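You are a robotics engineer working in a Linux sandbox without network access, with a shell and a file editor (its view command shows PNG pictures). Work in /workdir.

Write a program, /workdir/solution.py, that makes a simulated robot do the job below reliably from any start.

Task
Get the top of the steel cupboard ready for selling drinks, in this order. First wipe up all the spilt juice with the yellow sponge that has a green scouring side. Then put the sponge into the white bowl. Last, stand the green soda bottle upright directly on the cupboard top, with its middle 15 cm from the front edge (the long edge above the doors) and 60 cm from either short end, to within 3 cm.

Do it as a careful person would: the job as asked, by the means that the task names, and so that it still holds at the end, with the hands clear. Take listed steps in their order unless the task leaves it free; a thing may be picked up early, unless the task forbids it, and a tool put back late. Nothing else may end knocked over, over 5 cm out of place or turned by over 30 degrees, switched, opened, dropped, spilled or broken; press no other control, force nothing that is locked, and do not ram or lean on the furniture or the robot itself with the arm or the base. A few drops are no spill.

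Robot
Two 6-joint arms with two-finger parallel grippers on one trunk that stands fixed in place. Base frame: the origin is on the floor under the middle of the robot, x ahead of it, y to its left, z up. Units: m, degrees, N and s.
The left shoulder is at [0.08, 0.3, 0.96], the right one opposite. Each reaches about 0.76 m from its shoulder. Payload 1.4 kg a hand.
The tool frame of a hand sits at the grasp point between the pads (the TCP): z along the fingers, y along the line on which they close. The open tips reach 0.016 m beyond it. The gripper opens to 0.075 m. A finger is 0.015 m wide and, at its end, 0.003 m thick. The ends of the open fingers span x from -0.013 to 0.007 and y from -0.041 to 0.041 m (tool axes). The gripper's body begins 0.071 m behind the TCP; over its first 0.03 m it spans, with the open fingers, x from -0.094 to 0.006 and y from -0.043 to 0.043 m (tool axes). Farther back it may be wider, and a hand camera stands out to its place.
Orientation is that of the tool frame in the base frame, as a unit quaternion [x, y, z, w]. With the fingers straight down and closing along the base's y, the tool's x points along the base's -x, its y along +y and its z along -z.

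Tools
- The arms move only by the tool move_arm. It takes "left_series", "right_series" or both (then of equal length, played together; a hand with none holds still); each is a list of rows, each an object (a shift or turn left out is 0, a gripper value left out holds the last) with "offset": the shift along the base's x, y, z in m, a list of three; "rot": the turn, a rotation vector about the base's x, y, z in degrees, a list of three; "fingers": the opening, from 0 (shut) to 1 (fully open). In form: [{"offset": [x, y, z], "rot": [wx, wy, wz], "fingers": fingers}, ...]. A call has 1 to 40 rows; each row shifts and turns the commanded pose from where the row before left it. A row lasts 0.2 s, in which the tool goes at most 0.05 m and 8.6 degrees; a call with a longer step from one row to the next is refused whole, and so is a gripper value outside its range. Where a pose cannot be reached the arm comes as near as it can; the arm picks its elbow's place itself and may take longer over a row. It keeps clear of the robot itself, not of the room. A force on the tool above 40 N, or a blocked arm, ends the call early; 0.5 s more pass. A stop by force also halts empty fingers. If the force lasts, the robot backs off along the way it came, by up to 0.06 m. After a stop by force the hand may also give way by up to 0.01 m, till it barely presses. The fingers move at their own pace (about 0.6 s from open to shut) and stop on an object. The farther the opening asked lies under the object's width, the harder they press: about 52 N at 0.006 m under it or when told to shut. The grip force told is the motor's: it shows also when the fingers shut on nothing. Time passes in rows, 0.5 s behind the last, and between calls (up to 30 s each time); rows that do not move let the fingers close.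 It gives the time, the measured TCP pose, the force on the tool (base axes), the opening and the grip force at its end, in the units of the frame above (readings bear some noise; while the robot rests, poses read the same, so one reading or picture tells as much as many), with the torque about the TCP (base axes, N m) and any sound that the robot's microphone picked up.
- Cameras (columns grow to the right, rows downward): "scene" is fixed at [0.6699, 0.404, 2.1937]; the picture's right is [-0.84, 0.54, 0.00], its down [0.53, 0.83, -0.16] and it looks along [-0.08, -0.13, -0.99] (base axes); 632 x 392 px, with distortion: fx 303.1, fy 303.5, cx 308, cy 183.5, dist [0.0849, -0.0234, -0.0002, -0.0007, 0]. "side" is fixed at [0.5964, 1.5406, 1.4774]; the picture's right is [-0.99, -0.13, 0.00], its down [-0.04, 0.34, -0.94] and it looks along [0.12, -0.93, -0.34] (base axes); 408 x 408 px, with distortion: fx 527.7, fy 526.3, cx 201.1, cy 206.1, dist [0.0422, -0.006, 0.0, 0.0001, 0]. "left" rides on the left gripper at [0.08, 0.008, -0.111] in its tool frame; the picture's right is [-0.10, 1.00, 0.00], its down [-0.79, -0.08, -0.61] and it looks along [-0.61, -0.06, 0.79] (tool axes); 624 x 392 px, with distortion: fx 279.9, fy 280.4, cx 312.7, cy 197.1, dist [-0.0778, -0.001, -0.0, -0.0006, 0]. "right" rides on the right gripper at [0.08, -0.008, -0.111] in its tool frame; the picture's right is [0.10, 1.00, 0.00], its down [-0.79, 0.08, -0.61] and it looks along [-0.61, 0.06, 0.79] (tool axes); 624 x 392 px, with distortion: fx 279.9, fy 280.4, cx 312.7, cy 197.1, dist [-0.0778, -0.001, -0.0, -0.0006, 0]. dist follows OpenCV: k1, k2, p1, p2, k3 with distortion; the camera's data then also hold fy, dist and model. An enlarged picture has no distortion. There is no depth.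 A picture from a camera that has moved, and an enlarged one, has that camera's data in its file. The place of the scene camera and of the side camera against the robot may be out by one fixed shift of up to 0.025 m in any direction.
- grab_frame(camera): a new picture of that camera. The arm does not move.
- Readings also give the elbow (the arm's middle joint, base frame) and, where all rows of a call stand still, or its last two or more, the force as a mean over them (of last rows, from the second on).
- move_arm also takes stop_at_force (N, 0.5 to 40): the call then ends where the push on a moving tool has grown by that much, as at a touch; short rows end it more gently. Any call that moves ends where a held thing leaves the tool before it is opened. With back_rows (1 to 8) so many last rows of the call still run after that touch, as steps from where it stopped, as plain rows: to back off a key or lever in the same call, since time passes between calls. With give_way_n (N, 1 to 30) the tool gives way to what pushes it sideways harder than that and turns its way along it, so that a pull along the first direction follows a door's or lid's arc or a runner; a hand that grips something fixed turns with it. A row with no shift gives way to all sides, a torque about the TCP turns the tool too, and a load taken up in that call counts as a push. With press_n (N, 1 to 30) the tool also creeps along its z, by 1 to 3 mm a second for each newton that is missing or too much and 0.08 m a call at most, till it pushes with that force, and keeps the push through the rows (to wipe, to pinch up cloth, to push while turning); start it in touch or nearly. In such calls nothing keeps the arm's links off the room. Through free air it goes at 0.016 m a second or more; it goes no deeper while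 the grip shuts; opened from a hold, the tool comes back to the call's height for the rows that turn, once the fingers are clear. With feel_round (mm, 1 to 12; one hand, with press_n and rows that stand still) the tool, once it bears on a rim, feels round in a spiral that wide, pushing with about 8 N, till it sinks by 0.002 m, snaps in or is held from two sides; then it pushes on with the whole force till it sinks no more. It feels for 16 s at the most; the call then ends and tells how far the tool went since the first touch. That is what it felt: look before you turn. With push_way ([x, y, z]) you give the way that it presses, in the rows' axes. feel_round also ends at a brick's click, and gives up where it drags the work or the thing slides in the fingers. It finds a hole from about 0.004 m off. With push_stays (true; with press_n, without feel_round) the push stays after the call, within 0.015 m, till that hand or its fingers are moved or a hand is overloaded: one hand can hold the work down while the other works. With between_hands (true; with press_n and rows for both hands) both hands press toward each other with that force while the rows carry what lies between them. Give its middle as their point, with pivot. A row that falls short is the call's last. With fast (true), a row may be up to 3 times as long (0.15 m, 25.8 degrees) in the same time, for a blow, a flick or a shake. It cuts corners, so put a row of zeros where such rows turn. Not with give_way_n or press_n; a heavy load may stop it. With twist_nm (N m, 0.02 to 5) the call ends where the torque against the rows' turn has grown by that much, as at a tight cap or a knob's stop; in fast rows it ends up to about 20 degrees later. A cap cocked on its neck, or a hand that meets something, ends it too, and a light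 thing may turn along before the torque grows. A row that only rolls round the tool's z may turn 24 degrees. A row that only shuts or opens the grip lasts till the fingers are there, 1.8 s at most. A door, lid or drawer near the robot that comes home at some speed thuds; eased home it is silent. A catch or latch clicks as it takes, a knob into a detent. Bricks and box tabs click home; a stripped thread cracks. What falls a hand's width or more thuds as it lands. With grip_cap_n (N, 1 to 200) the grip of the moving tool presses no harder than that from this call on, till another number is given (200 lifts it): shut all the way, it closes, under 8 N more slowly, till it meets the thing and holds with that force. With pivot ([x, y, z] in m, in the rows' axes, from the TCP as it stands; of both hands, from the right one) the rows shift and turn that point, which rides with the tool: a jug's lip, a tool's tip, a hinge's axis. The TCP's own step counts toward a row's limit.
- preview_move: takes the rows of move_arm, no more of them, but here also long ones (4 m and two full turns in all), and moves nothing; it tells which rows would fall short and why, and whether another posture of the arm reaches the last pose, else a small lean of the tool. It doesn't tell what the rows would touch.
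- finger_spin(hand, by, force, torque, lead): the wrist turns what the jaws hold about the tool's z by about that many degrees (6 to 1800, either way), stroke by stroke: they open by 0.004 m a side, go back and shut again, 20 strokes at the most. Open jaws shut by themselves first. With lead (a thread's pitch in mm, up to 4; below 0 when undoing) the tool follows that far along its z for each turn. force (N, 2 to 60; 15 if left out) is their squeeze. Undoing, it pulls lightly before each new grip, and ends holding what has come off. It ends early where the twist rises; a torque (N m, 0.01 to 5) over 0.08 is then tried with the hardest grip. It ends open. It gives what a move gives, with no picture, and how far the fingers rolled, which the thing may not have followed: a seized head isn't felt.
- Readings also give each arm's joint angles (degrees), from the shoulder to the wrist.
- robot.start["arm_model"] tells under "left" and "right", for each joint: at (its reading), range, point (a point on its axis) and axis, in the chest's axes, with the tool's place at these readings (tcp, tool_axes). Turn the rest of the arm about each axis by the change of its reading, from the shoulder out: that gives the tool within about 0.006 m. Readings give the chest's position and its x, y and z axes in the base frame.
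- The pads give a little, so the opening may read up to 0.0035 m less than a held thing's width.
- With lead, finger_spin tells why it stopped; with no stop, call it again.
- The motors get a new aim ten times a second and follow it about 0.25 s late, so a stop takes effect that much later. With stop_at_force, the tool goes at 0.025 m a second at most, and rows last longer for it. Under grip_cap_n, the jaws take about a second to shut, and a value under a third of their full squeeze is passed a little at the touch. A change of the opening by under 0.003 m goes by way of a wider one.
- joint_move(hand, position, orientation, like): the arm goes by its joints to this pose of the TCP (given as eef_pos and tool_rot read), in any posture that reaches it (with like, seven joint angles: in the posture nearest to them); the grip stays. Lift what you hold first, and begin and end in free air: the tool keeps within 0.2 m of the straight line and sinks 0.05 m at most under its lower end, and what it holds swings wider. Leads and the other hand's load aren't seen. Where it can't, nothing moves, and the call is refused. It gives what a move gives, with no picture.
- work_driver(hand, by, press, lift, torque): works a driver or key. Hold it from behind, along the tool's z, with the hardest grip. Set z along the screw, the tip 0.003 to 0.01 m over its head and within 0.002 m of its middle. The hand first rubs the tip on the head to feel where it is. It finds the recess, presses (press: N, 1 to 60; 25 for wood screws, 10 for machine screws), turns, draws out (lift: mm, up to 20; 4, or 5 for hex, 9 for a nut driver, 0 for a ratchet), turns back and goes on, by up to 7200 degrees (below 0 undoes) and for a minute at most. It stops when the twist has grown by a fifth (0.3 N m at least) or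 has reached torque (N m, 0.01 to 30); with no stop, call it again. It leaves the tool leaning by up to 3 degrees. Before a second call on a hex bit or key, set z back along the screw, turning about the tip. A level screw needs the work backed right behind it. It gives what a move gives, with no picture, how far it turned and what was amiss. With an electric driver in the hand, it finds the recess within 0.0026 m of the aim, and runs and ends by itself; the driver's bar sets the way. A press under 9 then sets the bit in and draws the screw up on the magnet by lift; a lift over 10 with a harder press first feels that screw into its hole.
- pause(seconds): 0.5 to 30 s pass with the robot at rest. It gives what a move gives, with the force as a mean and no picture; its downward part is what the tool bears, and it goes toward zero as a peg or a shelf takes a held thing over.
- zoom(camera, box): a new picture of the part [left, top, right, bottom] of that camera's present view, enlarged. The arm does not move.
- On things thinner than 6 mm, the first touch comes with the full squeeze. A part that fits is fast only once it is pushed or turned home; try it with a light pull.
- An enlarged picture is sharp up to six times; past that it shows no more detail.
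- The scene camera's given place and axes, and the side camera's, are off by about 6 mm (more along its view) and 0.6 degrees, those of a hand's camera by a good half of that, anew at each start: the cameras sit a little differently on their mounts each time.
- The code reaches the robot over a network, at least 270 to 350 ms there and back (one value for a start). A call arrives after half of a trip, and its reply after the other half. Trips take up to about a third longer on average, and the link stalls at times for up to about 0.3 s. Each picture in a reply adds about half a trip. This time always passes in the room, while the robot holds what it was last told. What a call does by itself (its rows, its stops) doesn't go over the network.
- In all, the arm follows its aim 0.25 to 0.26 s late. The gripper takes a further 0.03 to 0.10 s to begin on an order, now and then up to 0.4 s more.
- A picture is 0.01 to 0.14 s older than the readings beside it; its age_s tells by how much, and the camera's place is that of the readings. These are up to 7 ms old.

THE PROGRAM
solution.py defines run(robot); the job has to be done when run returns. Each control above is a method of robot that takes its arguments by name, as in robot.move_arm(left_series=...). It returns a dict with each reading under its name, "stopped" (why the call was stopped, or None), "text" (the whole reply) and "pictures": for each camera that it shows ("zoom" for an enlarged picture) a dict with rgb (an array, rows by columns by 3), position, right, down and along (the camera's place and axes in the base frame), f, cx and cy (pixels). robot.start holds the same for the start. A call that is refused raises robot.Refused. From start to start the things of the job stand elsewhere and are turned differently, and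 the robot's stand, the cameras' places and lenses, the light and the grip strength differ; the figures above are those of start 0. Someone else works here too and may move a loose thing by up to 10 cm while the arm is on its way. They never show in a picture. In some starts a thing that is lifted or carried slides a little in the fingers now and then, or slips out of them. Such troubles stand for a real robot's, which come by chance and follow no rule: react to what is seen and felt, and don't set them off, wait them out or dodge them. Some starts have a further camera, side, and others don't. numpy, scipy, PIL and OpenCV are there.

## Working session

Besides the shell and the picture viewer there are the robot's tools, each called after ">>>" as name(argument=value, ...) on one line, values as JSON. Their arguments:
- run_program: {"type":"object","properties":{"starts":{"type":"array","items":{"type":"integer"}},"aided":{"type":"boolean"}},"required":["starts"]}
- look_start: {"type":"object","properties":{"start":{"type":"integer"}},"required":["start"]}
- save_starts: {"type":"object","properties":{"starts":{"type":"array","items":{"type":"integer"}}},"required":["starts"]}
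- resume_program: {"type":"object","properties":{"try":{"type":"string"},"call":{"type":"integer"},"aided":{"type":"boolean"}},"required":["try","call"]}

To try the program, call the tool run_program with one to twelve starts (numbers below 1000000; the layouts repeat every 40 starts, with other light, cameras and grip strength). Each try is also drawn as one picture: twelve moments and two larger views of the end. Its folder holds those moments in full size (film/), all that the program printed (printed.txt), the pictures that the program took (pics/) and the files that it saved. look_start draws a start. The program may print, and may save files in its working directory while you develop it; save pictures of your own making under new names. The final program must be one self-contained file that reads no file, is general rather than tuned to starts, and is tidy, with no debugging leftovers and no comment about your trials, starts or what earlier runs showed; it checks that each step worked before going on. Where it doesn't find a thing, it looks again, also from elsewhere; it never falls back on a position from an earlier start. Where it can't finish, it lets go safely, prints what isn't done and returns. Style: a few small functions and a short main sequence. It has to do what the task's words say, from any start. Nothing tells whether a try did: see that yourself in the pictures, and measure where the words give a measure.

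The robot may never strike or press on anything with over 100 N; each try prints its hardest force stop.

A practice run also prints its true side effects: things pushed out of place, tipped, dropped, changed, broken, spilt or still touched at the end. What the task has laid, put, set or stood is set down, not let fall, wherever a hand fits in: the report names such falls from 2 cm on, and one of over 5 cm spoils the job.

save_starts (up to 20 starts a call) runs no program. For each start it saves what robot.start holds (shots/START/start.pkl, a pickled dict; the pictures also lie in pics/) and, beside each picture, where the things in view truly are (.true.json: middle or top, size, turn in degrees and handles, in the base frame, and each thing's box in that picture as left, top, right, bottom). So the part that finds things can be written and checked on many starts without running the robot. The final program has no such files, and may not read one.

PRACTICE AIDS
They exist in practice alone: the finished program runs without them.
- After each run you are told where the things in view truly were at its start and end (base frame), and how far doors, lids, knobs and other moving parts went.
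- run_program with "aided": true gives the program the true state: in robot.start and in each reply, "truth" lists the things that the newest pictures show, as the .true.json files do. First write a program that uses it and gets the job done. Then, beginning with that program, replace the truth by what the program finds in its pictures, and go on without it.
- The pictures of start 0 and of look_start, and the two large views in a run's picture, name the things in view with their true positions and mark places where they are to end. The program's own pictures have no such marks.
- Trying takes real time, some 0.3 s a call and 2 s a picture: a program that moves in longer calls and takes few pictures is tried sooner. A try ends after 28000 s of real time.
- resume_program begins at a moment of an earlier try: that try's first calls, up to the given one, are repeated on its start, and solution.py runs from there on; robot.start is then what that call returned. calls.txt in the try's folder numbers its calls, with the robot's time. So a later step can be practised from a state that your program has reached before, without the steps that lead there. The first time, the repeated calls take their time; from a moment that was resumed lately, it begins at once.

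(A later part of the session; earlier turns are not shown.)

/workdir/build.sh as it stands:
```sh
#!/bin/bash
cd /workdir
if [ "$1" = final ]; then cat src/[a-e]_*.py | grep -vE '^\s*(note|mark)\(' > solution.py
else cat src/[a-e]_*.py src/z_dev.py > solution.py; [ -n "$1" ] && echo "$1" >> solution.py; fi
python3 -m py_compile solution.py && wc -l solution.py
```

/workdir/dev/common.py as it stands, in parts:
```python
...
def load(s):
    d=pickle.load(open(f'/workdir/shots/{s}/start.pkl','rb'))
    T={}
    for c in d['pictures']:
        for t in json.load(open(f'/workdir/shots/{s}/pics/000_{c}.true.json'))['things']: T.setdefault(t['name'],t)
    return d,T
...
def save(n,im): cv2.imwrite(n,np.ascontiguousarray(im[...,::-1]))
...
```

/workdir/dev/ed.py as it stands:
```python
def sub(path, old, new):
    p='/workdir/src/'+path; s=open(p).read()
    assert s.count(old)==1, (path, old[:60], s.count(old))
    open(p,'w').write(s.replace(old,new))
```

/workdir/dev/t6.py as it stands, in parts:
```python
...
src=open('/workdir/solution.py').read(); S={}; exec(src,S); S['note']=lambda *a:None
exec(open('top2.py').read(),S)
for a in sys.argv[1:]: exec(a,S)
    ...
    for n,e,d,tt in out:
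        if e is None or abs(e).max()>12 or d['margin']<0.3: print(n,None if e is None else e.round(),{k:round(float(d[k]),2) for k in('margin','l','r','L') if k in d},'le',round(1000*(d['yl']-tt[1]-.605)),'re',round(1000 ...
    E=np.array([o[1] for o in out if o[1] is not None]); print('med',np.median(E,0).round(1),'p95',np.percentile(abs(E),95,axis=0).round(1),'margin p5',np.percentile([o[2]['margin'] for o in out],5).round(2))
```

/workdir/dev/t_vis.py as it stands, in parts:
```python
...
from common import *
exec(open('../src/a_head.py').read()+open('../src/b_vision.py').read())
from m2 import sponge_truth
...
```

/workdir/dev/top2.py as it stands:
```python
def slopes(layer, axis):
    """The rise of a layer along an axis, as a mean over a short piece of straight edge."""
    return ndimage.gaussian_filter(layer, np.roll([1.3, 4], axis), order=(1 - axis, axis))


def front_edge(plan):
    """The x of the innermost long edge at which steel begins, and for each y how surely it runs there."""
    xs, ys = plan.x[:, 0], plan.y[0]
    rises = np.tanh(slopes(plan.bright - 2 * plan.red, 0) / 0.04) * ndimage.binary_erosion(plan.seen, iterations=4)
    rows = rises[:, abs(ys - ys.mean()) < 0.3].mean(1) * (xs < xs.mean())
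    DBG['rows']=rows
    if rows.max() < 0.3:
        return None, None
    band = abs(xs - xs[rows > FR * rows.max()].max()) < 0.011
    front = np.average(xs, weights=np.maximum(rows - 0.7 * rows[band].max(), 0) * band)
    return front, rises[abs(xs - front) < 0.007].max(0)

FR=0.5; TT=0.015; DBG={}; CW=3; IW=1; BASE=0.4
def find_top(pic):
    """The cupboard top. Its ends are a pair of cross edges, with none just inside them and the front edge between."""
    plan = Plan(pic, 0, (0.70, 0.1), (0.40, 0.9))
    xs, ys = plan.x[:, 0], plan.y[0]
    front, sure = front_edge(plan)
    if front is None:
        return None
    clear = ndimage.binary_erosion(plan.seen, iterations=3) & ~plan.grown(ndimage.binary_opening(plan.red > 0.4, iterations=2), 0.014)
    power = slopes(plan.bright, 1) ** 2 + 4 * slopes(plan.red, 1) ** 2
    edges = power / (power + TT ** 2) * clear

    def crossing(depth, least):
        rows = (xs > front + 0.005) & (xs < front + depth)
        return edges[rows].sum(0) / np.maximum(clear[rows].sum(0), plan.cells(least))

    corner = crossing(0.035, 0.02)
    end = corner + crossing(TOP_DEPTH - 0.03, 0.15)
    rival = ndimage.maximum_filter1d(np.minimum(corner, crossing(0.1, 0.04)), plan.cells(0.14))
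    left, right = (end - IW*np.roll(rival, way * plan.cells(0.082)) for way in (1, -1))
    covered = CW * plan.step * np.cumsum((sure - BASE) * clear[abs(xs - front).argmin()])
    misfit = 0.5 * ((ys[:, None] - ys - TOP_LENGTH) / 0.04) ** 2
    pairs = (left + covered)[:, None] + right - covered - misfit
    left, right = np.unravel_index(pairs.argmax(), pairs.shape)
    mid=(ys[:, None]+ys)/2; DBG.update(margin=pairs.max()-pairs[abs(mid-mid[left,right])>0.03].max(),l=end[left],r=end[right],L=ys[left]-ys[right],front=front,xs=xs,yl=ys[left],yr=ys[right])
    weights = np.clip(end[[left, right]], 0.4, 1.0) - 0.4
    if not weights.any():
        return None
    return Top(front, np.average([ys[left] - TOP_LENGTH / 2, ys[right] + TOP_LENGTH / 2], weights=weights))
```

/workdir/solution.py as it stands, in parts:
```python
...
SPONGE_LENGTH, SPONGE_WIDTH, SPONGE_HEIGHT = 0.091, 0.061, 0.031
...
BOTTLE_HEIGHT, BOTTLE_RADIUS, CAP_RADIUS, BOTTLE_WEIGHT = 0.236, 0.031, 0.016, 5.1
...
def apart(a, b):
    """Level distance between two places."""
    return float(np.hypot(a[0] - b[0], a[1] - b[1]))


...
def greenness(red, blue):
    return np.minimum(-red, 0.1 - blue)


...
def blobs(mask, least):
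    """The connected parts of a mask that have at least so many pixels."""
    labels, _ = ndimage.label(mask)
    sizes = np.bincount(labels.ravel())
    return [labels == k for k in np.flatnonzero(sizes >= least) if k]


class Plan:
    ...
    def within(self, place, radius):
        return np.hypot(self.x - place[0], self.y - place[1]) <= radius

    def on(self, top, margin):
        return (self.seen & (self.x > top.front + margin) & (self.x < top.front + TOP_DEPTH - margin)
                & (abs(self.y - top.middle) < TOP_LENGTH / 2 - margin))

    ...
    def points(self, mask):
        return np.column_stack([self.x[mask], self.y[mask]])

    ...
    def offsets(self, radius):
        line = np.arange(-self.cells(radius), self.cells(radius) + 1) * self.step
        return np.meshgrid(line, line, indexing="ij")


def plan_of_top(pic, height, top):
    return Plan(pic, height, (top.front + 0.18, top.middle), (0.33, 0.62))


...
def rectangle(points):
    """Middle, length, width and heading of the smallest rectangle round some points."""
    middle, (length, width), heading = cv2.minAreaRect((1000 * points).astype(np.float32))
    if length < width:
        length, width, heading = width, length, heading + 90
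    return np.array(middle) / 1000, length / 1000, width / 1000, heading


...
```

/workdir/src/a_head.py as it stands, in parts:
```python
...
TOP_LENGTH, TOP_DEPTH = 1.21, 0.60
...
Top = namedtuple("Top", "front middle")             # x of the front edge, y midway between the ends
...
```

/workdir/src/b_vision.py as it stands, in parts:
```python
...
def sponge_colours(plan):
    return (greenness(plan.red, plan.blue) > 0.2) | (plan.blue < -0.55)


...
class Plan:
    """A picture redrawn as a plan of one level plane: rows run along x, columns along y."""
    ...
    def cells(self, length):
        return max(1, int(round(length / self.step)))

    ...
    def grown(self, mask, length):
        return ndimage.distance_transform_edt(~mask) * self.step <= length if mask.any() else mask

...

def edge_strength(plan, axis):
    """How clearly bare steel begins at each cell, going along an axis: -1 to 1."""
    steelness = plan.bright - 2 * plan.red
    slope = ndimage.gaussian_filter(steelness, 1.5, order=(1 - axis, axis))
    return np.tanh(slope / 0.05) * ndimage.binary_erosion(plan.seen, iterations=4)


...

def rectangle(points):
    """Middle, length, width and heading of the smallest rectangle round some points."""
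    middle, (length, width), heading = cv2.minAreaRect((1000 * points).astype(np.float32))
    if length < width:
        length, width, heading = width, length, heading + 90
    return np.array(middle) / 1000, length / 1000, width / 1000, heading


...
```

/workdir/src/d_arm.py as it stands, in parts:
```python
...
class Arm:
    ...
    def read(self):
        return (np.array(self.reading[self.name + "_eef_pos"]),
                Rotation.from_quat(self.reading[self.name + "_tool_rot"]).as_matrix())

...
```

View /workdir/dev/v.png

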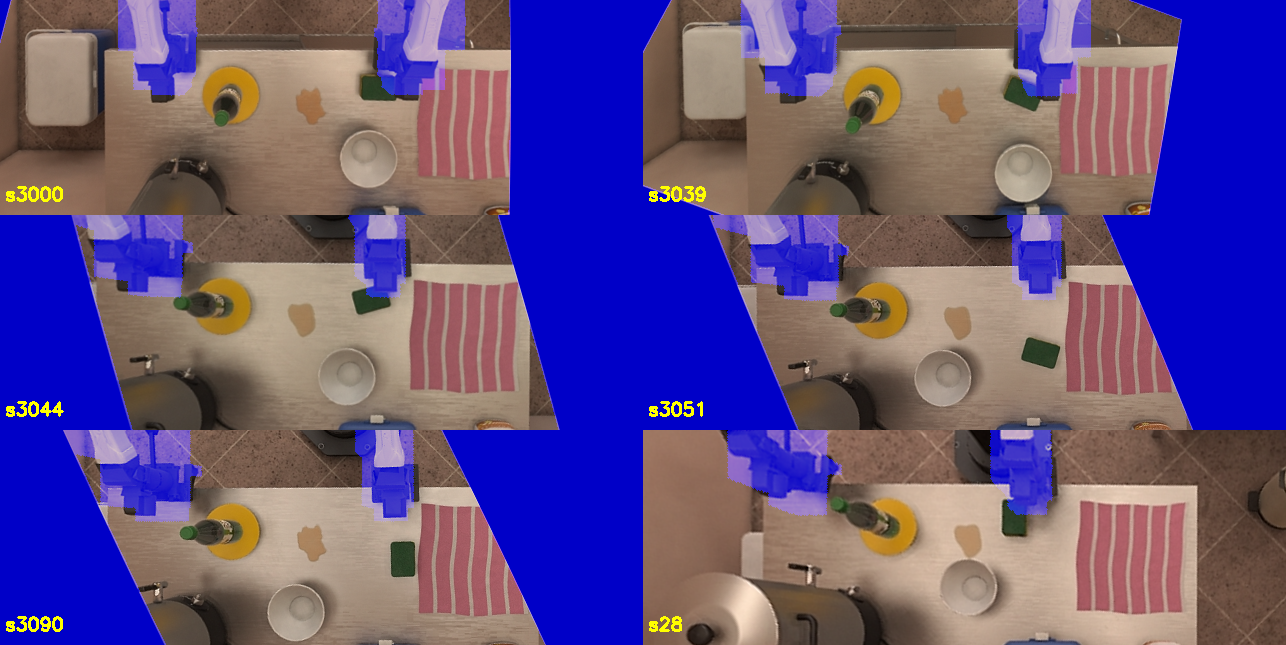

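```bash
cd /workdir/dev; python3 - <<'E'
s=open('top2.py').read()
s=s.replace("plan.cells(0.14))","plan.cells(RW))").replace("plan.cells(0.082)","plan.cells(RW/2+0.012)").replace("BASE=0.4","BASE=0.4; RW=0.22")
s=s.replace("ndimage.binary_opening(plan.red > 0.4, iterations=2)","ndimage.binary_opening((plan.red > 0.4) | sponge_colours(plan), iterations=2)")
s=s.replace("np.minimum(corner, crossing(0.1, 0.04))","RV(corner, crossing(0.1, 0.04))").replace("FR=0.5;","RV=np.minimum; FR=0.5;")
open('top2.py','w').write(s)
E
sed -i "s/d\['margin'\]<0.3/d['margin']<0.5/" t6.py
for v in "CW=3" "CW=5;BASE=0.5" "CW=5;BASE=0.5;RV=lambda a,b:b" "CW=5;BASE=0.5;RV=lambda a,b:b;TT=0.01"; do echo "== $v"; python3 t6.py "$v"; done
```

```text
== CW=3
s28 [ -0. -19.] {'margin': 0.81, 'l': 1.97, 'r': 1.31, 'L': 1.24} le -2 re -36
s1055 [-1.  0.] {'margin': 0.42, 'l': 0.94, 'r': 0.96, 'L': 1.2} le -5 re 5
s3000 [-3.  0.] {'margin': 0.3, 'l': 0.0, 'r': 1.78, 'L': 1.21} le 0 re 0
s3012 [-2. -1.] {'margin': 0.22, 'l': 0.88, 'r': 0.91, 'L': 1.21} le 1 re -3
s3039 [  -0. -181.] {'margin': 0.63, 'l': 0.64, 'r': 1.6, 'L': 1.21} le -181 re -181
s3044 [-2. -3.] {'margin': 0.22, 'l': 0.94, 'r': 0.31, 'L': 1.21} le -3 re -1
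s3051 [-1.  3.] {'margin': 0.22, 'l': 0.66, 'r': 0.71, 'L': 1.2} le -2 re 8
s3053 [-3. -2.] {'margin': 0.45, 'l': 0.07, 'r': 1.82, 'L': 1.2} le -14 re -2
s3090 [   1. -332.] {'margin': 0.04, 'l': 1.57, 'r': 0.0, 'L': 1.18} le -332 re -298
med [-1.1 -0.2] p95 [4.2 5.8] margin p5 0.77
== CW=5;BASE=0.5
s28 [ -0. -19.] {'margin': 0.81, 'l': 1.97, 'r': 1.31, 'L': 1.24} le -2 re -36
s1055 [-1.  0.] {'margin': 0.42, 'l': 0.94, 'r': 0.96, 'L': 1.2} le -5 re 5
s3000 [-3.  0.] {'margin': 0.32, 'l': 0.0, 'r': 1.78, 'L': 1.21} le 0 re 0
s3012 [-2. -1.] {'margin': 0.22, 'l': 0.88, 'r': 0.91, 'L': 1.21} le 1 re -3
s3039 [  -0. -181.] {'margin': 0.33, 'l': 0.64, 'r': 1.6, 'L': 1.21} le -181 re -181
s3044 [-2. -3.] {'margin': 0.16, 'l': 0.94, 'r': 0.31, 'L': 1.21} le -3 re -1
s3051 [-1.  3.] {'margin': 0.35, 'l': 0.66, 'r': 0.71, 'L': 1.2} le -2 re 8
s3053 [-3. -2.] {'margin': 0.46, 'l': 0.07, 'r': 1.82, 'L': 1.2} le -14 re -2
s3090 [ 1. -2.] {'margin': 0.07, 'l': 0.75, 'r': 0.21, 'L': 1.2} le -2 re 4
med [-1.1 -0.2] p95 [4.2 5.2] margin p5 0.77
== CW=5;BASE=0.5;RV=lambda a,b:b
s28 [ -0. -19.] {'margin': 0.68, 'l': 1.97, 'r': 1.31, 'L': 1.24} le -2 re -36
s3000 [ -3. 268.] {'margin': 0.5, 'l': 0.0, 'r': 1.29, 'L': 1.21} le 268 re 268
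s3012 [-2. -1.] {'margin': 0.03, 'l': 0.88, 'r': 0.91, 'L': 1.21} le 1 re -3
s3039 [ -0. 261.] {'margin': 0.56, 'l': 0.0, 'r': 1.26, 'L': 1.21} le 261 re 261
s3044 [ -2. 319.] {'margin': 0.5, 'l': 0.0, 'r': 1.23, 'L': 1.2} le 313 re 319
s3051 [ -1. 252.] {'margin': 0.04, 'l': 0.0, 'r': 1.29, 'L': 1.21} le 252 re 252
s3053 [-3. -2.] {'margin': 0.22, 'l': 0.15, 'r': 1.82, 'L': 1.18} le -28 re -2
s3090 [  1. 322.] {'margin': 0.06, 'l': 0.0, 'r': 1.23, 'L': 1.18} le 290 re 322
med [-1.1 -0. ] p95 [4.2 6.1] margin p5 0.68
== CW=5;BASE=0.5;RV=lambda a,b:b;TT=0.01
s28 [ -0. -20.] {'margin': 0.75, 'l': 1.97, 'r': 1.41, 'L': 1.24} le -4 re -36
s3000 [ -3. 268.] {'margin': 0.62, 'l': 0.0, 'r': 1.43, 'L': 1.21} le 268 re 268
s3012 [ -2. 245.] {'margin': 0.19, 'l': 0.0, 'r': 1.29, 'L': 1.2} le 239 re 245
s3015 [-4. -0.] {'margin': 0.44, 'l': 0.94, 'r': 1.92, 'L': 1.21} le 2 re -2
s3039 [ -0. 265.] {'margin': 0.5, 'l': 0.0, 'r': 1.3, 'L': 1.21} le 265 re 265
s3044 [ -2. 319.] {'margin': 0.61, 'l': 0.0, 'r': 1.44, 'L': 1.2} le 313 re 319
s3051 [ -1. 252.] {'margin': 0.05, 'l': 0.0, 'r': 1.37, 'L': 1.21} le 252 re 252
s3053 [-3. -2.] {'margin': 0.13, 'l': 0.12, 'r': 1.88, 'L': 1.2} le -14 re -2
s3090 [  1. 320.] {'margin': 0.14, 'l': 0.0, 'r': 1.46, 'L': 1.18} le 290 re 320
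med [-1.1 -0.2] p95 [4.2 6.4] margin p5 0.64
```

```bash
cd /workdir/dev; python3 - <<'E'
s=open('top2.py').read()
s=s.replace("corner = crossing(0.035, 0.02)","corner = np.minimum(crossing(0.035, 0.02), crossing(D2, 0.04))").replace("RV(corner, crossing(0.1, 0.04))","corner").replace("FR=0.5;","D2=0.12; SG=0.03; FR=0.5;").replace("TOP_LENGTH) / 0.04","TOP_LENGTH) / SG")
open('top2.py','w').write(s)
E
for v in "CW=5" "CW=5;D2=0.2" "CW=5;D2=0.2;TT=0.011" "CW=5;D2=0.2;TT=0.02;SG=0.02"; do echo "== $v"; python3 t6.py "$v"; done; python3 - <<'E'
import pickle,numpy as np
o=pickle.load(open('/workdir/dev/tops.pkl','rb'))
L=np.array([d['L'] for n,e,d,t in o if min(d['l'],d['r'])>1.2]); print(len(L),L.mean(),L.std(),L.min(),L.max())
print(sorted((round(float(d['margin']),2),n) for n,e,d,t in o if n[0]=='r')[:8])
# front-edge rivals
r=[]
for n,e,d,t in o:
    xs,rows=d['xs'],d['rows']; f=t[0]-.295
    r.append((rows[abs(xs-f)<.008].max()/rows.max(), rows[xs>f+.014].max()/rows.max(), rows.max(), n))
print(sorted(r)[:4]); print(sorted(r,key=lambda a:-a[1])[:4]); print(sorted(r,key=lambda a:a[2])[:2])
E
```

```text
== CW=5
s1055 [-1.  0.] {'margin': 0.44, 'l': 0.94, 'r': 0.96, 'L': 1.2} le -5 re 5
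s3012 [-2. -1.] {'margin': 0.47, 'l': 0.88, 'r': 0.91, 'L': 1.21} le 1 re -3
s3039 [  -0. -181.] {'margin': 0.55, 'l': 0.64, 'r': 1.6, 'L': 1.21} le -181 re -181
s3044 [-2. -3.] {'margin': 0.39, 'l': 0.94, 'r': 0.31, 'L': 1.21} le -3 re -1
s3090 [ 1. -2.] {'margin': 0.5, 'l': 0.75, 'r': 0.21, 'L': 1.2} le -2 re 4
med [-1.1 -0.1] p95 [4.2 5. ] margin p5 1.21
== CW=5;D2=0.2
s3039 [  -0. -181.] {'margin': 0.55, 'l': 0.64, 'r': 1.59, 'L': 1.21} le -181 re -181
s3044 [-2. -3.] {'margin': 0.39, 'l': 0.94, 'r': 0.31, 'L': 1.21} le -3 re -1
s3090 [ 1. -2.] {'margin': 0.5, 'l': 0.75, 'r': 0.21, 'L': 1.2} le -2 re 4
med [-1.1 -0.1] p95 [4.2 5.6] margin p5 1.3
== CW=5;D2=0.2;TT=0.011
s1055 [-1.  1.] {'margin': 0.43, 'l': 0.95, 'r': 0.98, 'L': 1.2} le -3 re 5
s3039 [  -0. -179.] {'margin': 0.58, 'l': 0.71, 'r': 1.62, 'L': 1.21} le -179 re -179
s3044 [-2. -3.] {'margin': 0.34, 'l': 0.96, 'r': 0.34, 'L': 1.21} le -3 re -1
s3051 [-1.  3.] {'margin': 0.44, 'l': 0.71, 'r': 0.72, 'L': 1.2} le -2 re 8
s3090 [ 1. -2.] {'margin': 0.41, 'l': 0.77, 'r': 0.21, 'L': 1.2} le -2 re 4
med [-1.1 -0. ] p95 [4.2 5. ] margin p5 1.26
== CW=5;D2=0.2;TT=0.02;SG=0.02
s3039 [  -0. -181.] {'margin': 0.62, 'l': 0.59, 'r': 1.56, 'L': 1.21} le -181 re -181
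s3044 [-2. -3.] {'margin': 0.45, 'l': 0.91, 'r': 0.27, 'L': 1.21} le -3 re -3
med [-1.1 -0.2] p95 [4.2 5. ] margin p5 1.56
168 1.2103571428571438 0.005048910436781336 1.194000000000001 1.226000000000001
[(1.85, 'r2007'), (1.98, 'r14'), (2.02, 'r2006'), (2.37, 'r67'), (2.39, 'r19'), (2.43, 'r79'), (2.49, 'r29'), (2.49, 'r9')]
[(np.float32(0.9960448), np.float32(0.35242245), np.float32(0.7136252), 's3055'), (np.float32(0.99678683), np.float32(0.2409677), np.float32(0.7654501), 's3027'), (np.float32(1.0), np.float32(0.06639495), np.float32(0.9999467), 'r2007'), (np.float32(1.0), np.float32(0.075171486), np.float32(0.99989676), 'r11')]
[(np.float32(1.0), np.float32(0.47994077), np.float32(0.6634003), 's3060'), (np.float32(1.0), np.float32(0.47953415), np.float32(0.7318731), 's3100'), (np.float32(1.0), np.float32(0.41904268), np.float32(0.72622436), 's3020'), (np.float32(1.0), np.float32(0.3869802), np.float32(0.6497548), 's28')]
[(np.float32(1.0), np.float32(0.37396055), np.float32(0.6247723), 's3072'), (np.float32(1.0), np.float32(0.32578492), np.float32(0.6317958), 's3045')]
```

```bash
cd /workdir; cp -r src src_bak5; cd dev; python3 - <<'E'
s=open('../src/b_vision.py').read()
a=s.index('def edge_strength'); b=s.index('def rectangle')
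new='''def slopes(layer, axis):
    """The rise of a layer along an axis, as a mean over a short piece of straight edge."""
    return ndimage.gaussian_filter(layer, np.roll([1.3, 4], axis), order=(1 - axis, axis))


def front_edge(plan):
    """The x of the innermost long edge at which steel begins (or None), and for each y how surely it runs there."""
    xs, ys = plan.x[:, 0], plan.y[0]
    rises = np.tanh(slopes(plan.bright - 2 * plan.red, 0) / 0.04) * ndimage.binary_erosion(plan.seen, iterations=4)
    rows = rises[:, abs(ys - ys.mean()) < 0.3].mean(1) * (xs < xs.mean())
    if rows.max() < 0.3:
        return None, None
    band = abs(xs - xs[rows > 0.8 * rows.max()].max()) < 0.011
    front = np.average(xs, weights=np.maximum(rows - 0.7 * rows[band].max(), 0) * band)
    return front, rises[abs(xs - front) < 0.007].max(0)


def find_top(pic):
    """The cupboard top. Its ends are two cross edges with the front edge between, and no such edge just inside them."""
    def crossing(depth, least):
        rows = (xs > front + 0.005) & (xs < front + depth)
        return edges[rows].sum(0) / np.maximum(clear[rows].sum(0), plan.cells(least))

    plan = Plan(pic, 0, (0.70, 0.1), (0.40, 0.9))
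    xs, ys = plan.x[:, 0], plan.y[0]
    front, sure = front_edge(plan)
    if front is None:
        return None
    coloured = ndimage.binary_opening((plan.red > 0.4) | sponge_colours(plan), iterations=2)
    clear = ndimage.binary_erosion(plan.seen, iterations=3) & ~plan.grown(coloured, 0.014)
    power = slopes(plan.bright, 1) ** 2 + 4 * slopes(plan.red, 1) ** 2
    edges = power / (power + 0.02 ** 2) * clear
    corner = np.minimum(crossing(0.035, 0.02), crossing(0.2, 0.04))
    end = corner + crossing(TOP_DEPTH - 0.03, 0.15)
    rival = ndimage.maximum_filter1d(corner, plan.cells(0.22))
    as_left, as_right = (end - np.roll(rival, way * plan.cells(0.122)) for way in (1, -1))
    covered = 5 * plan.step * np.cumsum((sure - 0.4) * clear[abs(xs - front).argmin()])
    misfit = 0.5 * ((ys[:, None] - ys - TOP_LENGTH) / 0.02) ** 2
    pairs = (as_left + covered)[:, None] + as_right - covered - misfit
    left, right = np.unravel_index(pairs.argmax(), pairs.shape)
    weights = np.clip(end[[left, right]], 0.4, 1.0) - 0.4
    if not weights.any():
        return None
    return Top(front, np.average([ys[left] - TOP_LENGTH / 2, ys[right] + TOP_LENGTH / 2], weights=weights))


'''
open('../src/b_vision.py','w').write(s[:a]+new+s[b:])
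E
cd ..; ./build.sh; cd dev; sed -e "s/exec(open('top2.py').read(),S)/S['DBG']={}/" -e "s/ or d\['margin'\]<0.5: print(n.*/: print(n,e)/" -e "s/,'margin p5'.*/)/" t6.py > t8.py; python3 t8.py; cat ../runs/042_start2009/out.txt | grep -v '  move' | cut -c1-230 | sed -n 1,200p | grep -n -A40 'hold Hold'
```

```text
1111 solution.py
s3039 [  -0.0868 -181.0118]
med [-1.7 -0.1] p95 [4.8 5. ]
33:hold Hold(pitch=84, back=0.024, height=0.021)
34-MARK laid t 92.1 call 46 sponge [0.518, 0.339, 0.916] yaw 7 | soda b [0.57, -0.1, 1.02] foot 0.904 | cereal [0.791, 0.111, 0.934]
35-fit [-1.   0.   0.4  0.4  0.3  0.8] n 24 med 0.31
36-  aligned [-7.4 11.1 -2. ] [ 0.8 -0.8 -0.5]
37-MARK before grip t 101.1 call 49 sponge [0.518, 0.339, 0.916] yaw 7 | soda b [0.57, -0.1, 1.02] foot 0.904 | cereal [0.791, 0.111, 0.934]
38-pinched 0.0485
39-MARK lifted t 106.3 call 51 sponge [0.52, 0.338, 0.948] yaw 7 | soda b [0.57, -0.1, 1.02] foot 0.904 | cereal [0.791, 0.111, 0.934]
40-track 1 1 width 53
41-bowl score 0.47
42-bowl [0.7897 0.113 ]
43-track 1 1 width 56
44-bowl score 0.28
45-bowl [0.7877 0.113 ]
46-MARK in bowl t 124.7 call 57 sponge [0.788, 0.109, 0.955] yaw 167 | soda b [0.57, -0.1, 1.02] foot 0.904 | cereal [0.791, 0.11, 0.934]
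47-MARK released t 129.9 call 60 sponge [0.787, 0.114, 0.942] yaw 163 | soda b [0.57, -0.1, 1.02] foot 0.904 | cereal [0.788, 0.11, 0.934]
48-bowl score 0.57
49-found bowl [0.7877 0.113 ]
50-in bowl 0.006424 0.0
51-found bottle [ 0.5677 -0.095 ]
52-bottle off [ -23. -250.]
53-fit [-15.2   1.8   3.9   0.8   2.3   0.3] n 26 med 0.45
54-  aligned [-10.5  -0.6  10.8] [-0.7  1.8  1.4]
55-fit [-3.5 -1.1 -3.2 -0.4  0.8  0.7] n 26 med 0.55
56-  aligned [-11.5  -3.6  11.1] [-1.4  2.7  1.2]
57-MARK before grip t 154.3 call 71 sponge [0.779, 0.122, 0.944] yaw 22 | soda b [0.57, -0.1, 1.02] foot 0.904 | cereal [0.788, 0.11, 0.934]
58-MARK gripped t 156.2 call 72 sponge [0.779, 0.122, 0.944] yaw 22 | soda b [0.572, -0.103, 1.021] tilt 1 foot 0.903 | cereal [0.788, 0.11, 0.934]
59-MARK borne t 160.1 call 74 sponge [0.779, 0.122, 0.944] yaw 22 | soda b [0.573, -0.103, 1.046] tilt 1 foot 0.929 | cereal [0.788, 0.11, 0.934]
60-slid 0 likeness 1.0
61-MARK borne t 163.3 call 76 sponge [0.779, 0.122, 0.944] yaw 22 | soda b [0.565, -0.073, 1.045] tilt 1 foot 0.928 | cereal [0.788, 0.11, 0.934]
62-slid 0 likeness 1.0
63-MARK borne t 166.5 call 78 sponge [0.779, 0.122, 0.944] yaw 22 | soda b [0.56, -0.041, 1.046] tilt 1 foot 0.929 | cereal [0.788, 0.11, 0.934]
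64-slid 0 likeness 0.99
65-MARK borne t 169.8 call 80 sponge [0.779, 0.122, 0.944] yaw 22 | soda b [0.553, -0.01, 1.046] tilt 1 foot 0.929 | cereal [0.788, 0.11, 0.934]
66-slid 0 likeness 0.98
67-MARK borne t 173.1 call 82 sponge [0.779, 0.122, 0.944] yaw 22 | soda b [0.547, 0.021, 1.045] tilt 1 foot 0.928 | cereal [0.788, 0.11, 0.934]
68-slid 0 likeness 0.98
69-MARK unloaded t 181.8 call 84 sponge [0.779, 0.122, 0.944] yaw 22 | soda b [0.533, 0.095, 1.017] foot 0.9 | cereal [0.788, 0.11, 0.934]
70-MARK open t 185.6 call 86 sponge [0.779, 0.122, 0.944] yaw 22 | soda b [0.533, 0.095, 1.016] foot 0.9 | cereal [0.788, 0.11, 0.934]
71-MARK back t 189.3 call 87 sponge [0.779, 0.122, 0.944] yaw 22 | soda b [0.533, 0.095, 1.016] foot 0.9 | cereal [0.788, 0.11, 0.934]
72-found bottle [0.5297 0.097 ]
73-bottle off [-61. -58.]
```

```bash
cd /workdir/dev; cat > q.py <<'E'
import pickle,sys,numpy as np
from scipy.spatial.transform import Rotation
L=pickle.load(open(sys.argv[1]+'/log.pkl','rb'))
for i in range(int(sys.argv[2]),int(sys.argv[3])+1):
    e=L[i]; r=e[1]; T={t['name']:t for t in r.get('truth',[])}
    if 't' not in r: print(i,e[0]); continue
    s=T.get('sponge',{}); 
    print(i,e[0],r['t'],'rows',len(e[2].get('left_series',[])),r['left_eef_pos'],'w',r['left_width'],'F',r['left_wrist_force'],s.get('centre'),s.get('top_z'),s.get('corners'),T.get('cereal bowl',{}).get('centre'))
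E
python3 q.py ../runs/042_start2009 56 65; cat ../runs/042_start2009/printed.txt | tail -5 | cut -c1-400; ls ../runs/042_start2009/pics | tr '\n' ' '
```

```text
56 pic
57 move_arm 124.7 rows 17 [0.7666, 0.1112, 0.9671] w 0.0458 F [5.7, -1.4, -0.5] [0.788, 0.109, 0.955] 0.98 [[0.749, 0.145, 0.954], [0.738, 0.093, 0.953], [0.827, 0.069, 0.957], [0.84, 0.128, 0.958]] [0.791, 0.11, 0.934]
58 move_arm 127.2 rows 2 [0.7673, 0.1115, 0.9678] w 0.0532 F [2.2, -0.9, 0.1] [0.789, 0.109, 0.957] 0.982 [[0.75, 0.147, 0.954], [0.738, 0.092, 0.954], [0.828, 0.07, 0.96], [0.841, 0.128, 0.96]] [0.79, 0.111, 0.934]
59 move_arm 128.5 rows 2 [0.7673, 0.1121, 0.9676] w 0.0635 F [-3.3, 1.0, -0.3] [0.787, 0.109, 0.941] 0.96 [[0.749, 0.148, 0.93], [0.736, 0.089, 0.933], [0.826, 0.071, 0.951], [0.838, 0.129, 0.95]] [0.79, 0.111, 0.934]
60 move_arm 129.9 rows 2 [0.7689, 0.1118, 0.9691] w 0.0752 F [7.2, -1.3, -0.3] [0.787, 0.114, 0.942] 0.96 [[0.752, 0.155, 0.933], [0.735, 0.099, 0.932], [0.822, 0.072, 0.951], [0.839, 0.129, 0.951]] [0.788, 0.11, 0.934]
61 move_arm 133.6 rows 14 [0.7419, 0.1171, 1.0201] w 0.0752 F [11.0, -3.2, -0.6] [0.779, 0.122, 0.944] 0.979 [[0.808, 0.169, 0.941], [0.727, 0.136, 0.956], [0.75, 0.075, 0.948], [0.831, 0.108, 0.933]] [0.788, 0.11, 0.934]
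62 move_arm 139.1 rows 23 [0.3296, 0.3492, 1.0295] w 0.0752 F [3.0, 0.0, 2.3] [0.779, 0.122, 0.944] 0.979 [[0.808, 0.169, 0.941], [0.727, 0.136, 0.956], [0.75, 0.075, 0.948], [0.831, 0.108, 0.933]] [0.788, 0.11, 0.934]
63 pic
64 pic
65 pic
The job is done.
000_left.json 000_left.png 000_right.json 000_right.png 000_scene.json 000_scene.png 000_side.json 000_side.png 007_scene.json 007_scene.png 008_scene.json 008_scene.png 009_scene.json 009_scene.png 010_scene.json 010_scene.png 012_left.json 012_left.png 015_left.json 015_left.png 024_scene.json 024_scene.png 025_scene.json 025_scene.png 027_left.json 027_left.png 031_left.json 031_left.png 036_scene.json 036_scene.png 039_scene.json 039_scene.png 048_scene.json 048_scene.png 052_zoom.json 052_zoom.png 053_scene.json 053_scene.png 054_scene.json 054_scene.png 059_left.json 059_left.png 067_scene.json 067_scene.png 069_scene.json 069_scene.png 078_scene.json 078_scene.png 079_zoom.json 079_zoom.png 080_scene.json 080_scene.png 082_right.json 082_right.png 085_right.json 085_right.png 089_right.json 089_right.png 092_right.json 092_right.png 094_right.json 094_right.png 097_right.json 097_right.png 099_right.json 099_right.png 101_right.json 101_right.png 109_scene.json 109_scene.png 111_left.json 111_left.png 113_left.json 113_left.png 120_left.json 120_left.png 128_scene.json 128_scene.png 
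```

```bash
cd /workdir/runs/042_start2009/pics; python3 -c "
from PIL import Image
a=Image.open('079_zoom.png'); b=Image.open('069_scene.png'); print(a.size)
im=Image.new('RGB',(a.width+b.width,max(a.height,b.height))); im.paste(a,(0,0)); im.paste(b,(a.width,0)); im.save('/workdir/dev/v.png')"; cd /workdir/dev; cat > rel.py <<'E'
import pickle,sys,glob,re,numpy as np
for d in sorted(sum([glob.glob(f'../runs/{r}_start*') for r in sys.argv[1:]],[])):
    t=open(d+'/out.txt').read(); L=pickle.load(open(d+'/log.pkl','rb'))
    m=re.findall(r'MARK released t \S+ call (\d+)',t); h=re.findall(r'back=([\d.]+)',t)
    if not m: continue
    k=int(m[-1]); o=[]
    def S(i):
        T={t['name']:t for t in L[i][1]['truth']}; c=np.array(T['sponge']['corners']); e=max([c[1]-c[0]+c[2]-c[3], c[2]-c[1]+c[3]-c[0]], key=lambda v: np.linalg.norm(v[:2]))
        return np.array(T['sponge']['centre']),np.degrees(np.arctan2(e[1],e[0]))%180,np.array(T['cereal bowl']['centre']),T['sponge']['top_z']
    a,b,c=S(k-3),S(k),S(k+2)
    print(d[8:],h[-1],'rel bowl',(1000*(a[0]-a[2])).round()[:2],'z',a[0][2],b[0][2],c[0][2],'moved',(1000*np.linalg.norm(c[0]-b[0])).round(),'yaw',round((c[1]-b[1]+90)%180-90),'top',c[3],'bowl moved',round(1000*np.linalg.norm(c[2]-a[2])))
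E
python3 rel.py 040 041 042
```

```text
(632, 389)
040_start57 0.039 rel bowl [-9. -1.] z 0.956 0.941 0.941 moved 0.0 yaw 0 top 0.963 bowl moved 3
040_start58 0.024 rel bowl [ 2. -1.] z 0.962 0.941 0.941 moved 0.0 yaw 0 top 0.958 bowl moved 0
040_start60 0.024 rel bowl [1. 1.] z 0.958 0.941 0.941 moved 0.0 yaw 0 top 0.959 bowl moved 0
040_start65 0.034 rel bowl [-14.   1.] z 0.95 0.943 0.943 moved 1.0 yaw -2 top 0.973 bowl moved 3
040_start66 0.024 rel bowl [ 4. -1.] z 0.958 0.94 0.94 moved 0.0 yaw 0 top 0.957 bowl moved 1
040_start67 0.024 rel bowl [-3.  0.] z 0.955 0.941 0.941 moved 0.0 yaw 0 top 0.961 bowl moved 1
040_start68 0.024 rel bowl [-1. -2.] z 0.95 0.941 0.941 moved 0.0 yaw 0 top 0.961 bowl moved 0
040_start69 0.039 rel bowl [-5. -2.] z 0.962 0.941 0.941 moved 0.0 yaw 0 top 0.965 bowl moved 1
040_start72 0.029 rel bowl [-10.   1.] z 0.961 0.941 0.941 moved 0.0 yaw 0 top 0.965 bowl moved 4
040_start73 0.024 rel bowl [ 1. -1.] z 0.955 0.94 0.94 moved 0.0 yaw 0 top 0.957 bowl moved 0
040_start74 0.029 rel bowl [-10.   6.] z 0.951 0.942 0.942 moved 0.0 yaw 0 top 0.97 bowl moved 1
040_start75 0.024 rel bowl [-4.  1.] z 0.957 0.941 0.941 moved 0.0 yaw 0 top 0.964 bowl moved 1
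041_start22 0.039 rel bowl [-17.   7.] z 0.964 0.943 0.943 moved 0.0 yaw 0 top 0.976 bowl moved 1
041_start24 0.039 rel bowl [-9.  0.] z 0.951 0.941 0.941 moved 0.0 yaw 0 top 0.965 bowl moved 1
041_start30 0.024 rel bowl [1. 2.] z 0.959 0.94 0.94 moved 0.0 yaw 0 top 0.958 bowl moved 0
041_start31 0.039 rel bowl [-6. -1.] z 0.957 0.941 0.941 moved 0.0 yaw 0 top 0.962 bowl moved 3
041_start60 0.024 rel bowl [3. 1.] z 0.962 0.941 0.941 moved 0.0 yaw 0 top 0.958 bowl moved 0
041_start73 0.024 rel bowl [1. 0.] z 0.957 0.941 0.941 moved 0.0 yaw 0 top 0.96 bowl moved 2
041_start76 0.024 rel bowl [ 0. -2.] z 0.955 0.941 0.941 moved 0.0 yaw 0 top 0.959 bowl moved 0
041_start77 0.024 rel bowl [-17.  -1.] z 0.962 0.949 0.948 moved 1.0 yaw 0 top 0.99 bowl moved 1
041_start78 0.024 rel bowl [1. 1.] z 0.957 0.94 0.94 moved 0.0 yaw 0 top 0.958 bowl moved 1
041_start79 0.024 rel bowl [-3. -3.] z 0.956 0.941 0.941 moved 0.0 yaw 0 top 0.961 bowl moved 1
042_start16 0.024 rel bowl [4. 1.] z 0.954 0.941 0.941 moved 0.0 yaw 0 top 0.96 bowl moved 4
042_start2001 0.024 rel bowl [-10.  -1.] z 0.956 0.941 0.941 moved 0.0 yaw 0 top 0.964 bowl moved 5
042_start2002 0.024 rel bowl [-1.  1.] z 0.958 0.941 0.941 moved 0.0 yaw 0 top 0.959 bowl moved 0
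042_start2003 0.024 rel bowl [ 6. -1.] z 0.96 0.941 0.941 moved 0.0 yaw 0 top 0.964 bowl moved 2
042_start2004 0.024 rel bowl [ 1. -1.] z 0.954 0.941 0.941 moved 0.0 yaw 0 top 0.958 bowl moved 0
042_start2005 0.024 rel bowl [-6.  1.] z 0.953 0.941 0.941 moved 4.0 yaw -6 top 0.962 bowl moved 4
042_start2006 0.024 rel bowl [-2.  4.] z 0.952 0.941 0.941 moved 0.0 yaw 0 top 0.962 bowl moved 0
042_start2007 0.024 rel bowl [-1.  3.] z 0.958 0.941 0.941 moved 0.0 yaw 0 top 0.962 bowl moved 1
042_start2008 0.024 rel bowl [-1.  0.] z 0.954 0.941 0.941 moved 0.0 yaw 0 top 0.961 bowl moved 0
042_start2009 0.024 rel bowl [-3. -1.] z 0.955 0.942 0.944 moved 11.0 yaw 39 top 0.979 bowl moved 3
042_start2010 0.034 rel bowl [-2.  0.] z 0.954 0.941 0.941 moved 0.0 yaw 0 top 0.966 bowl moved 1
042_start79 0.024 rel bowl [-1.  7.] z 0.954 0.941 0.941 moved 0.0 yaw 0 top 0.962 bowl moved 0
```

View /workdir/dev/v.png

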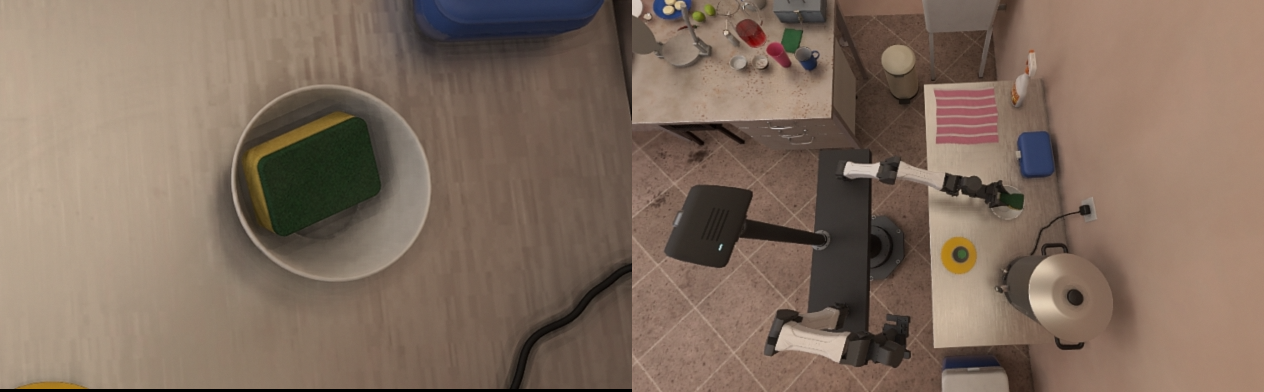

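```bash
cd /workdir/dev; python3 t2.py | tail -12; python3 - <<'E'
import pickle,numpy as np
res=pickle.load(open('/workdir/dev/res.pkl','rb'))
J=[]
for n,R in res:
    ref=np.median([R[k] for k in('sponge','bowl','bottle') if R[k] is not None],0)
    J.append((*(R['juice'][0]-ref),R['juice'][1]))
J=np.array(J); print(np.percentile(J,[0,1,5,50,95,99,100],axis=0).round(3))
E
```

```text
s0 ['sponge none']
s13 ['top [-38. 262.]']
s35 ['sponge none']
s1054 ['sponge none']
s3053 ['top [ -5. 278.]']
s3075 ['sponge none']
top err med [-1.5094 -0.    ] p95 [5.     5.0645]
[[-1.46000e-01 -3.97000e-01  1.17200e+03]
 [-1.45000e-01 -3.50000e-02  1.19232e+03]
 [-1.44000e-01 -3.40000e-02  1.20360e+03]
 [-1.41000e-01 -3.20000e-02  1.29600e+03]
 [-1.39000e-01 -2.90000e-02  1.39040e+03]
 [-1.38000e-01 -2.80000e-02  1.40568e+03]
 [ 1.67000e-01 -2.50000e-02  1.59200e+03]]
```

```bash
cd /workdir/dev; python3 t3.py s13 s3053; python3 - <<'E'
import pickle,sys,numpy as np,cv2
src=open('/workdir/solution.py').read(); S={}; exec(src,S); S['note']=lambda *a:None; globals().update(S)
D={d[0]:d for d in pickle.load(open('scenes.pkl','rb'))}
for n in('s13','r13','s3053','r33'):
    if n not in D: continue
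    plan = Plan(D[n][1], 0, (0.70, 0.1), (0.40, 0.9)); xs, ys = plan.x[:, 0], plan.y[0]
    rises = np.tanh(slopes(plan.bright - 2 * plan.red, 0) / 0.04) * ndimage.binary_erosion(plan.seen, iterations=4)
    rows = rises[:, abs(ys - ys.mean()) < 0.3].mean(1) * (xs < xs.mean())
    print(n,[(round(xs[k],3),round(float(rows[k]),2)) for k in signal.find_peaks(rows,height=.25)[0]])
E
```

```text
s13 [(np.float64(0.422), 0.75), (np.float64(0.452), 0.59), (np.float64(0.458), 0.58)]
r13 [(np.float64(0.422), 0.8), (np.float64(0.456), 1.0)]
s3053 [(np.float64(0.414), 0.84), (np.float64(0.444), 0.72)]
```

View /workdir/dev/v.png

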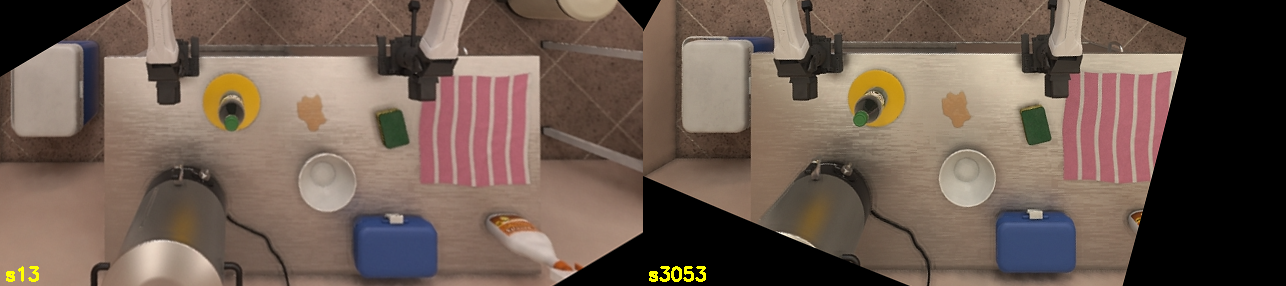

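```bash
cd /workdir/dev; python3 -c "
from ed import sub
sub('b_vision.py','rows > 0.8 * rows.max()','rows > 0.67 * rows.max()')"; cd ..; ./build.sh; cd dev; python3 t8.py; python3 t2.py
```

```text
1111 solution.py
s3039 [   0.0025 -180.9776]
med [-1.2 -0. ] p95 [4.7 5.4]
s0 ['sponge none']
s35 ['sponge none']
s1054 ['sponge none']
s3053 ['top [ -5. 278.]']
top err med [-1.0595 -0.    ] p95 [5. 5.]
```

```bash
cd /workdir/dev; cat > t9.py <<'E'
import pickle,sys,numpy as np
from multiprocessing import Pool
src=open('/workdir/solution.py').read(); S={}; exec(src,S); S['note']=lambda *a:None; globals().update(S)
D=pickle.load(open('scenes.pkl','rb')); res=dict(pickle.load(open('res.pkl','rb')))
def one(o):
    n,pic,T=o; R=res[n]; ref=np.median([R[k] for k in('sponge','bowl','bottle') if R[k] is not None],0); tt=np.array(T['steel cupboard top']['top'][:2])+ref
    top=Top(tt[0]-.295,tt[1]); plan = plan_of_top(pic, SPONGE_HEIGHT - 0.003, top); c=np.array(T['sponge']['centre'][:2])+ref
    best=None
    for blob in blobs((greenness(plan.red, plan.blue) > 0.2) & plan.on(top, -0.04), 300):
        place, length, width, heading = rectangle(plan.points(blob))
        if apart(place,c)<.03: best=(length,width,blob.sum() * plan.step ** 2 / (length * width))
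    plan = plan_of_top(pic, BOTTLE_HEIGHT, top)
    green = np.clip(greenness(plan.red, plan.blue) / 0.4, 0, 1) * np.clip(np.exp(plan.bright) / 0.5, 0, 1)
    radius = np.hypot(*plan.offsets(0.03))
    disc, around = radius < CAP_RADIUS - 0.002, (radius > CAP_RADIUS + 0.003) & (radius < 0.027)
    score = signal.fftconvolve(green * plan.seen, disc / disc.sum() - around / around.sum(), "same")*plan.on(top,0)
    b=np.array(T['soda bottle']['centre'][:2])+ref
    return n,best,(score*plan.within(b,.015)).max(),(score*~plan.within(b,.025)).max(),c-tt
if __name__=='__main__':
    out=Pool(2).map(one,D)
    A=np.array([o[1] for o in out if o[1]]); print(np.percentile(A,[0,2,5,50,95,98,100],axis=0).round(3))
    print([(o[0],np.round(o[1],3).tolist() if o[1] else None) for o in out if not o[1] or abs(o[1][0]-.091)>.008 or abs(o[1][1]-.061)>.008 or o[1][2]<.89])
    print('bottle',sorted((round(o[2],2),o[0]) for o in out)[:5],sorted((round(o[3],2),o[0]) for o in out)[-3:])
E
python3 t9.py | sed 's/np.float64//g'; python3 t3.py s0 s35 s1054 s3075
```

```text
[[0.085 0.055 0.781]
 [0.086 0.056 0.87 ]
 [0.088 0.057 0.88 ]
 [0.091 0.061 0.97 ]
 [0.094 0.063 0.994]
 [0.095 0.064 1.007]
 [0.096 0.065 1.034]]
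[('s0', [0.09, 0.058, 0.878]), ('s25', [0.087, 0.059, 0.867]), ('s30', [0.096, 0.063, 0.873]), ('s35', [0.088, 0.055, 0.781]), ('s1040', [0.09, 0.058, 0.876]), ('s1054', [0.088, 0.058, 0.824]), ('s3003', [0.092, 0.063, 0.881]), ('s3014', [0.092, 0.06, 0.873]), ('s3017', [0.085, 0.057, 0.884]), ('s3022', [0.09, 0.062, 0.883]), ('s3044', [0.091, 0.061, 0.874]), ('s3054', [0.088, 0.061, 0.888]), ('s3062', [0.092, 0.062, 0.877]), ('s3075', [0.091, 0.06, 0.846]), ('s3080', [0.086, 0.056, 0.871]), ('s3094', [0.09, 0.06, 0.866]), ('r30', [0.096, 0.062, 0.89])]
bottle [((0.8), 's30'), ((0.8), 's3083'), ((0.81), 'r2003'), ((0.81), 'r30'), ((0.81), 'r66')] [((0.53), 's3062'), ((0.54), 'r2010'), ((0.54), 's3039')]
```

View /workdir/dev/v.png

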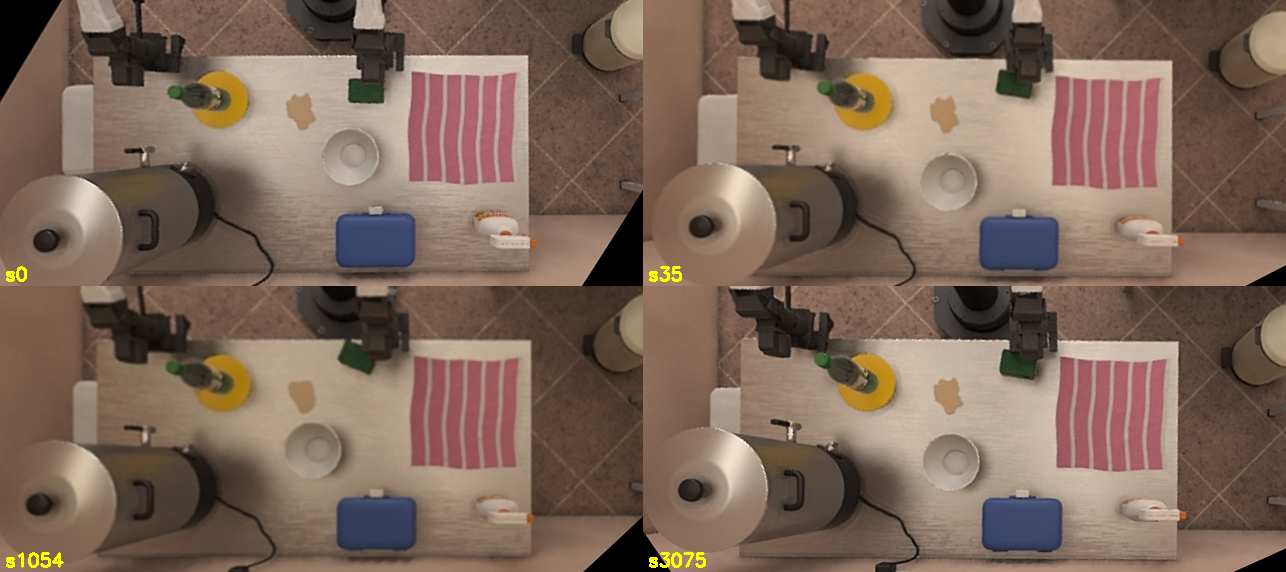

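```bash
cd /workdir/dev; python3 -c "
from ed import sub
sub('b_vision.py','filled > 0.85','filled > 0.8')
sub('b_vision.py','best > 0.5 else','best > 0.65 else')"; cd ..; ./build.sh
```

```text
1111 solution.py
```

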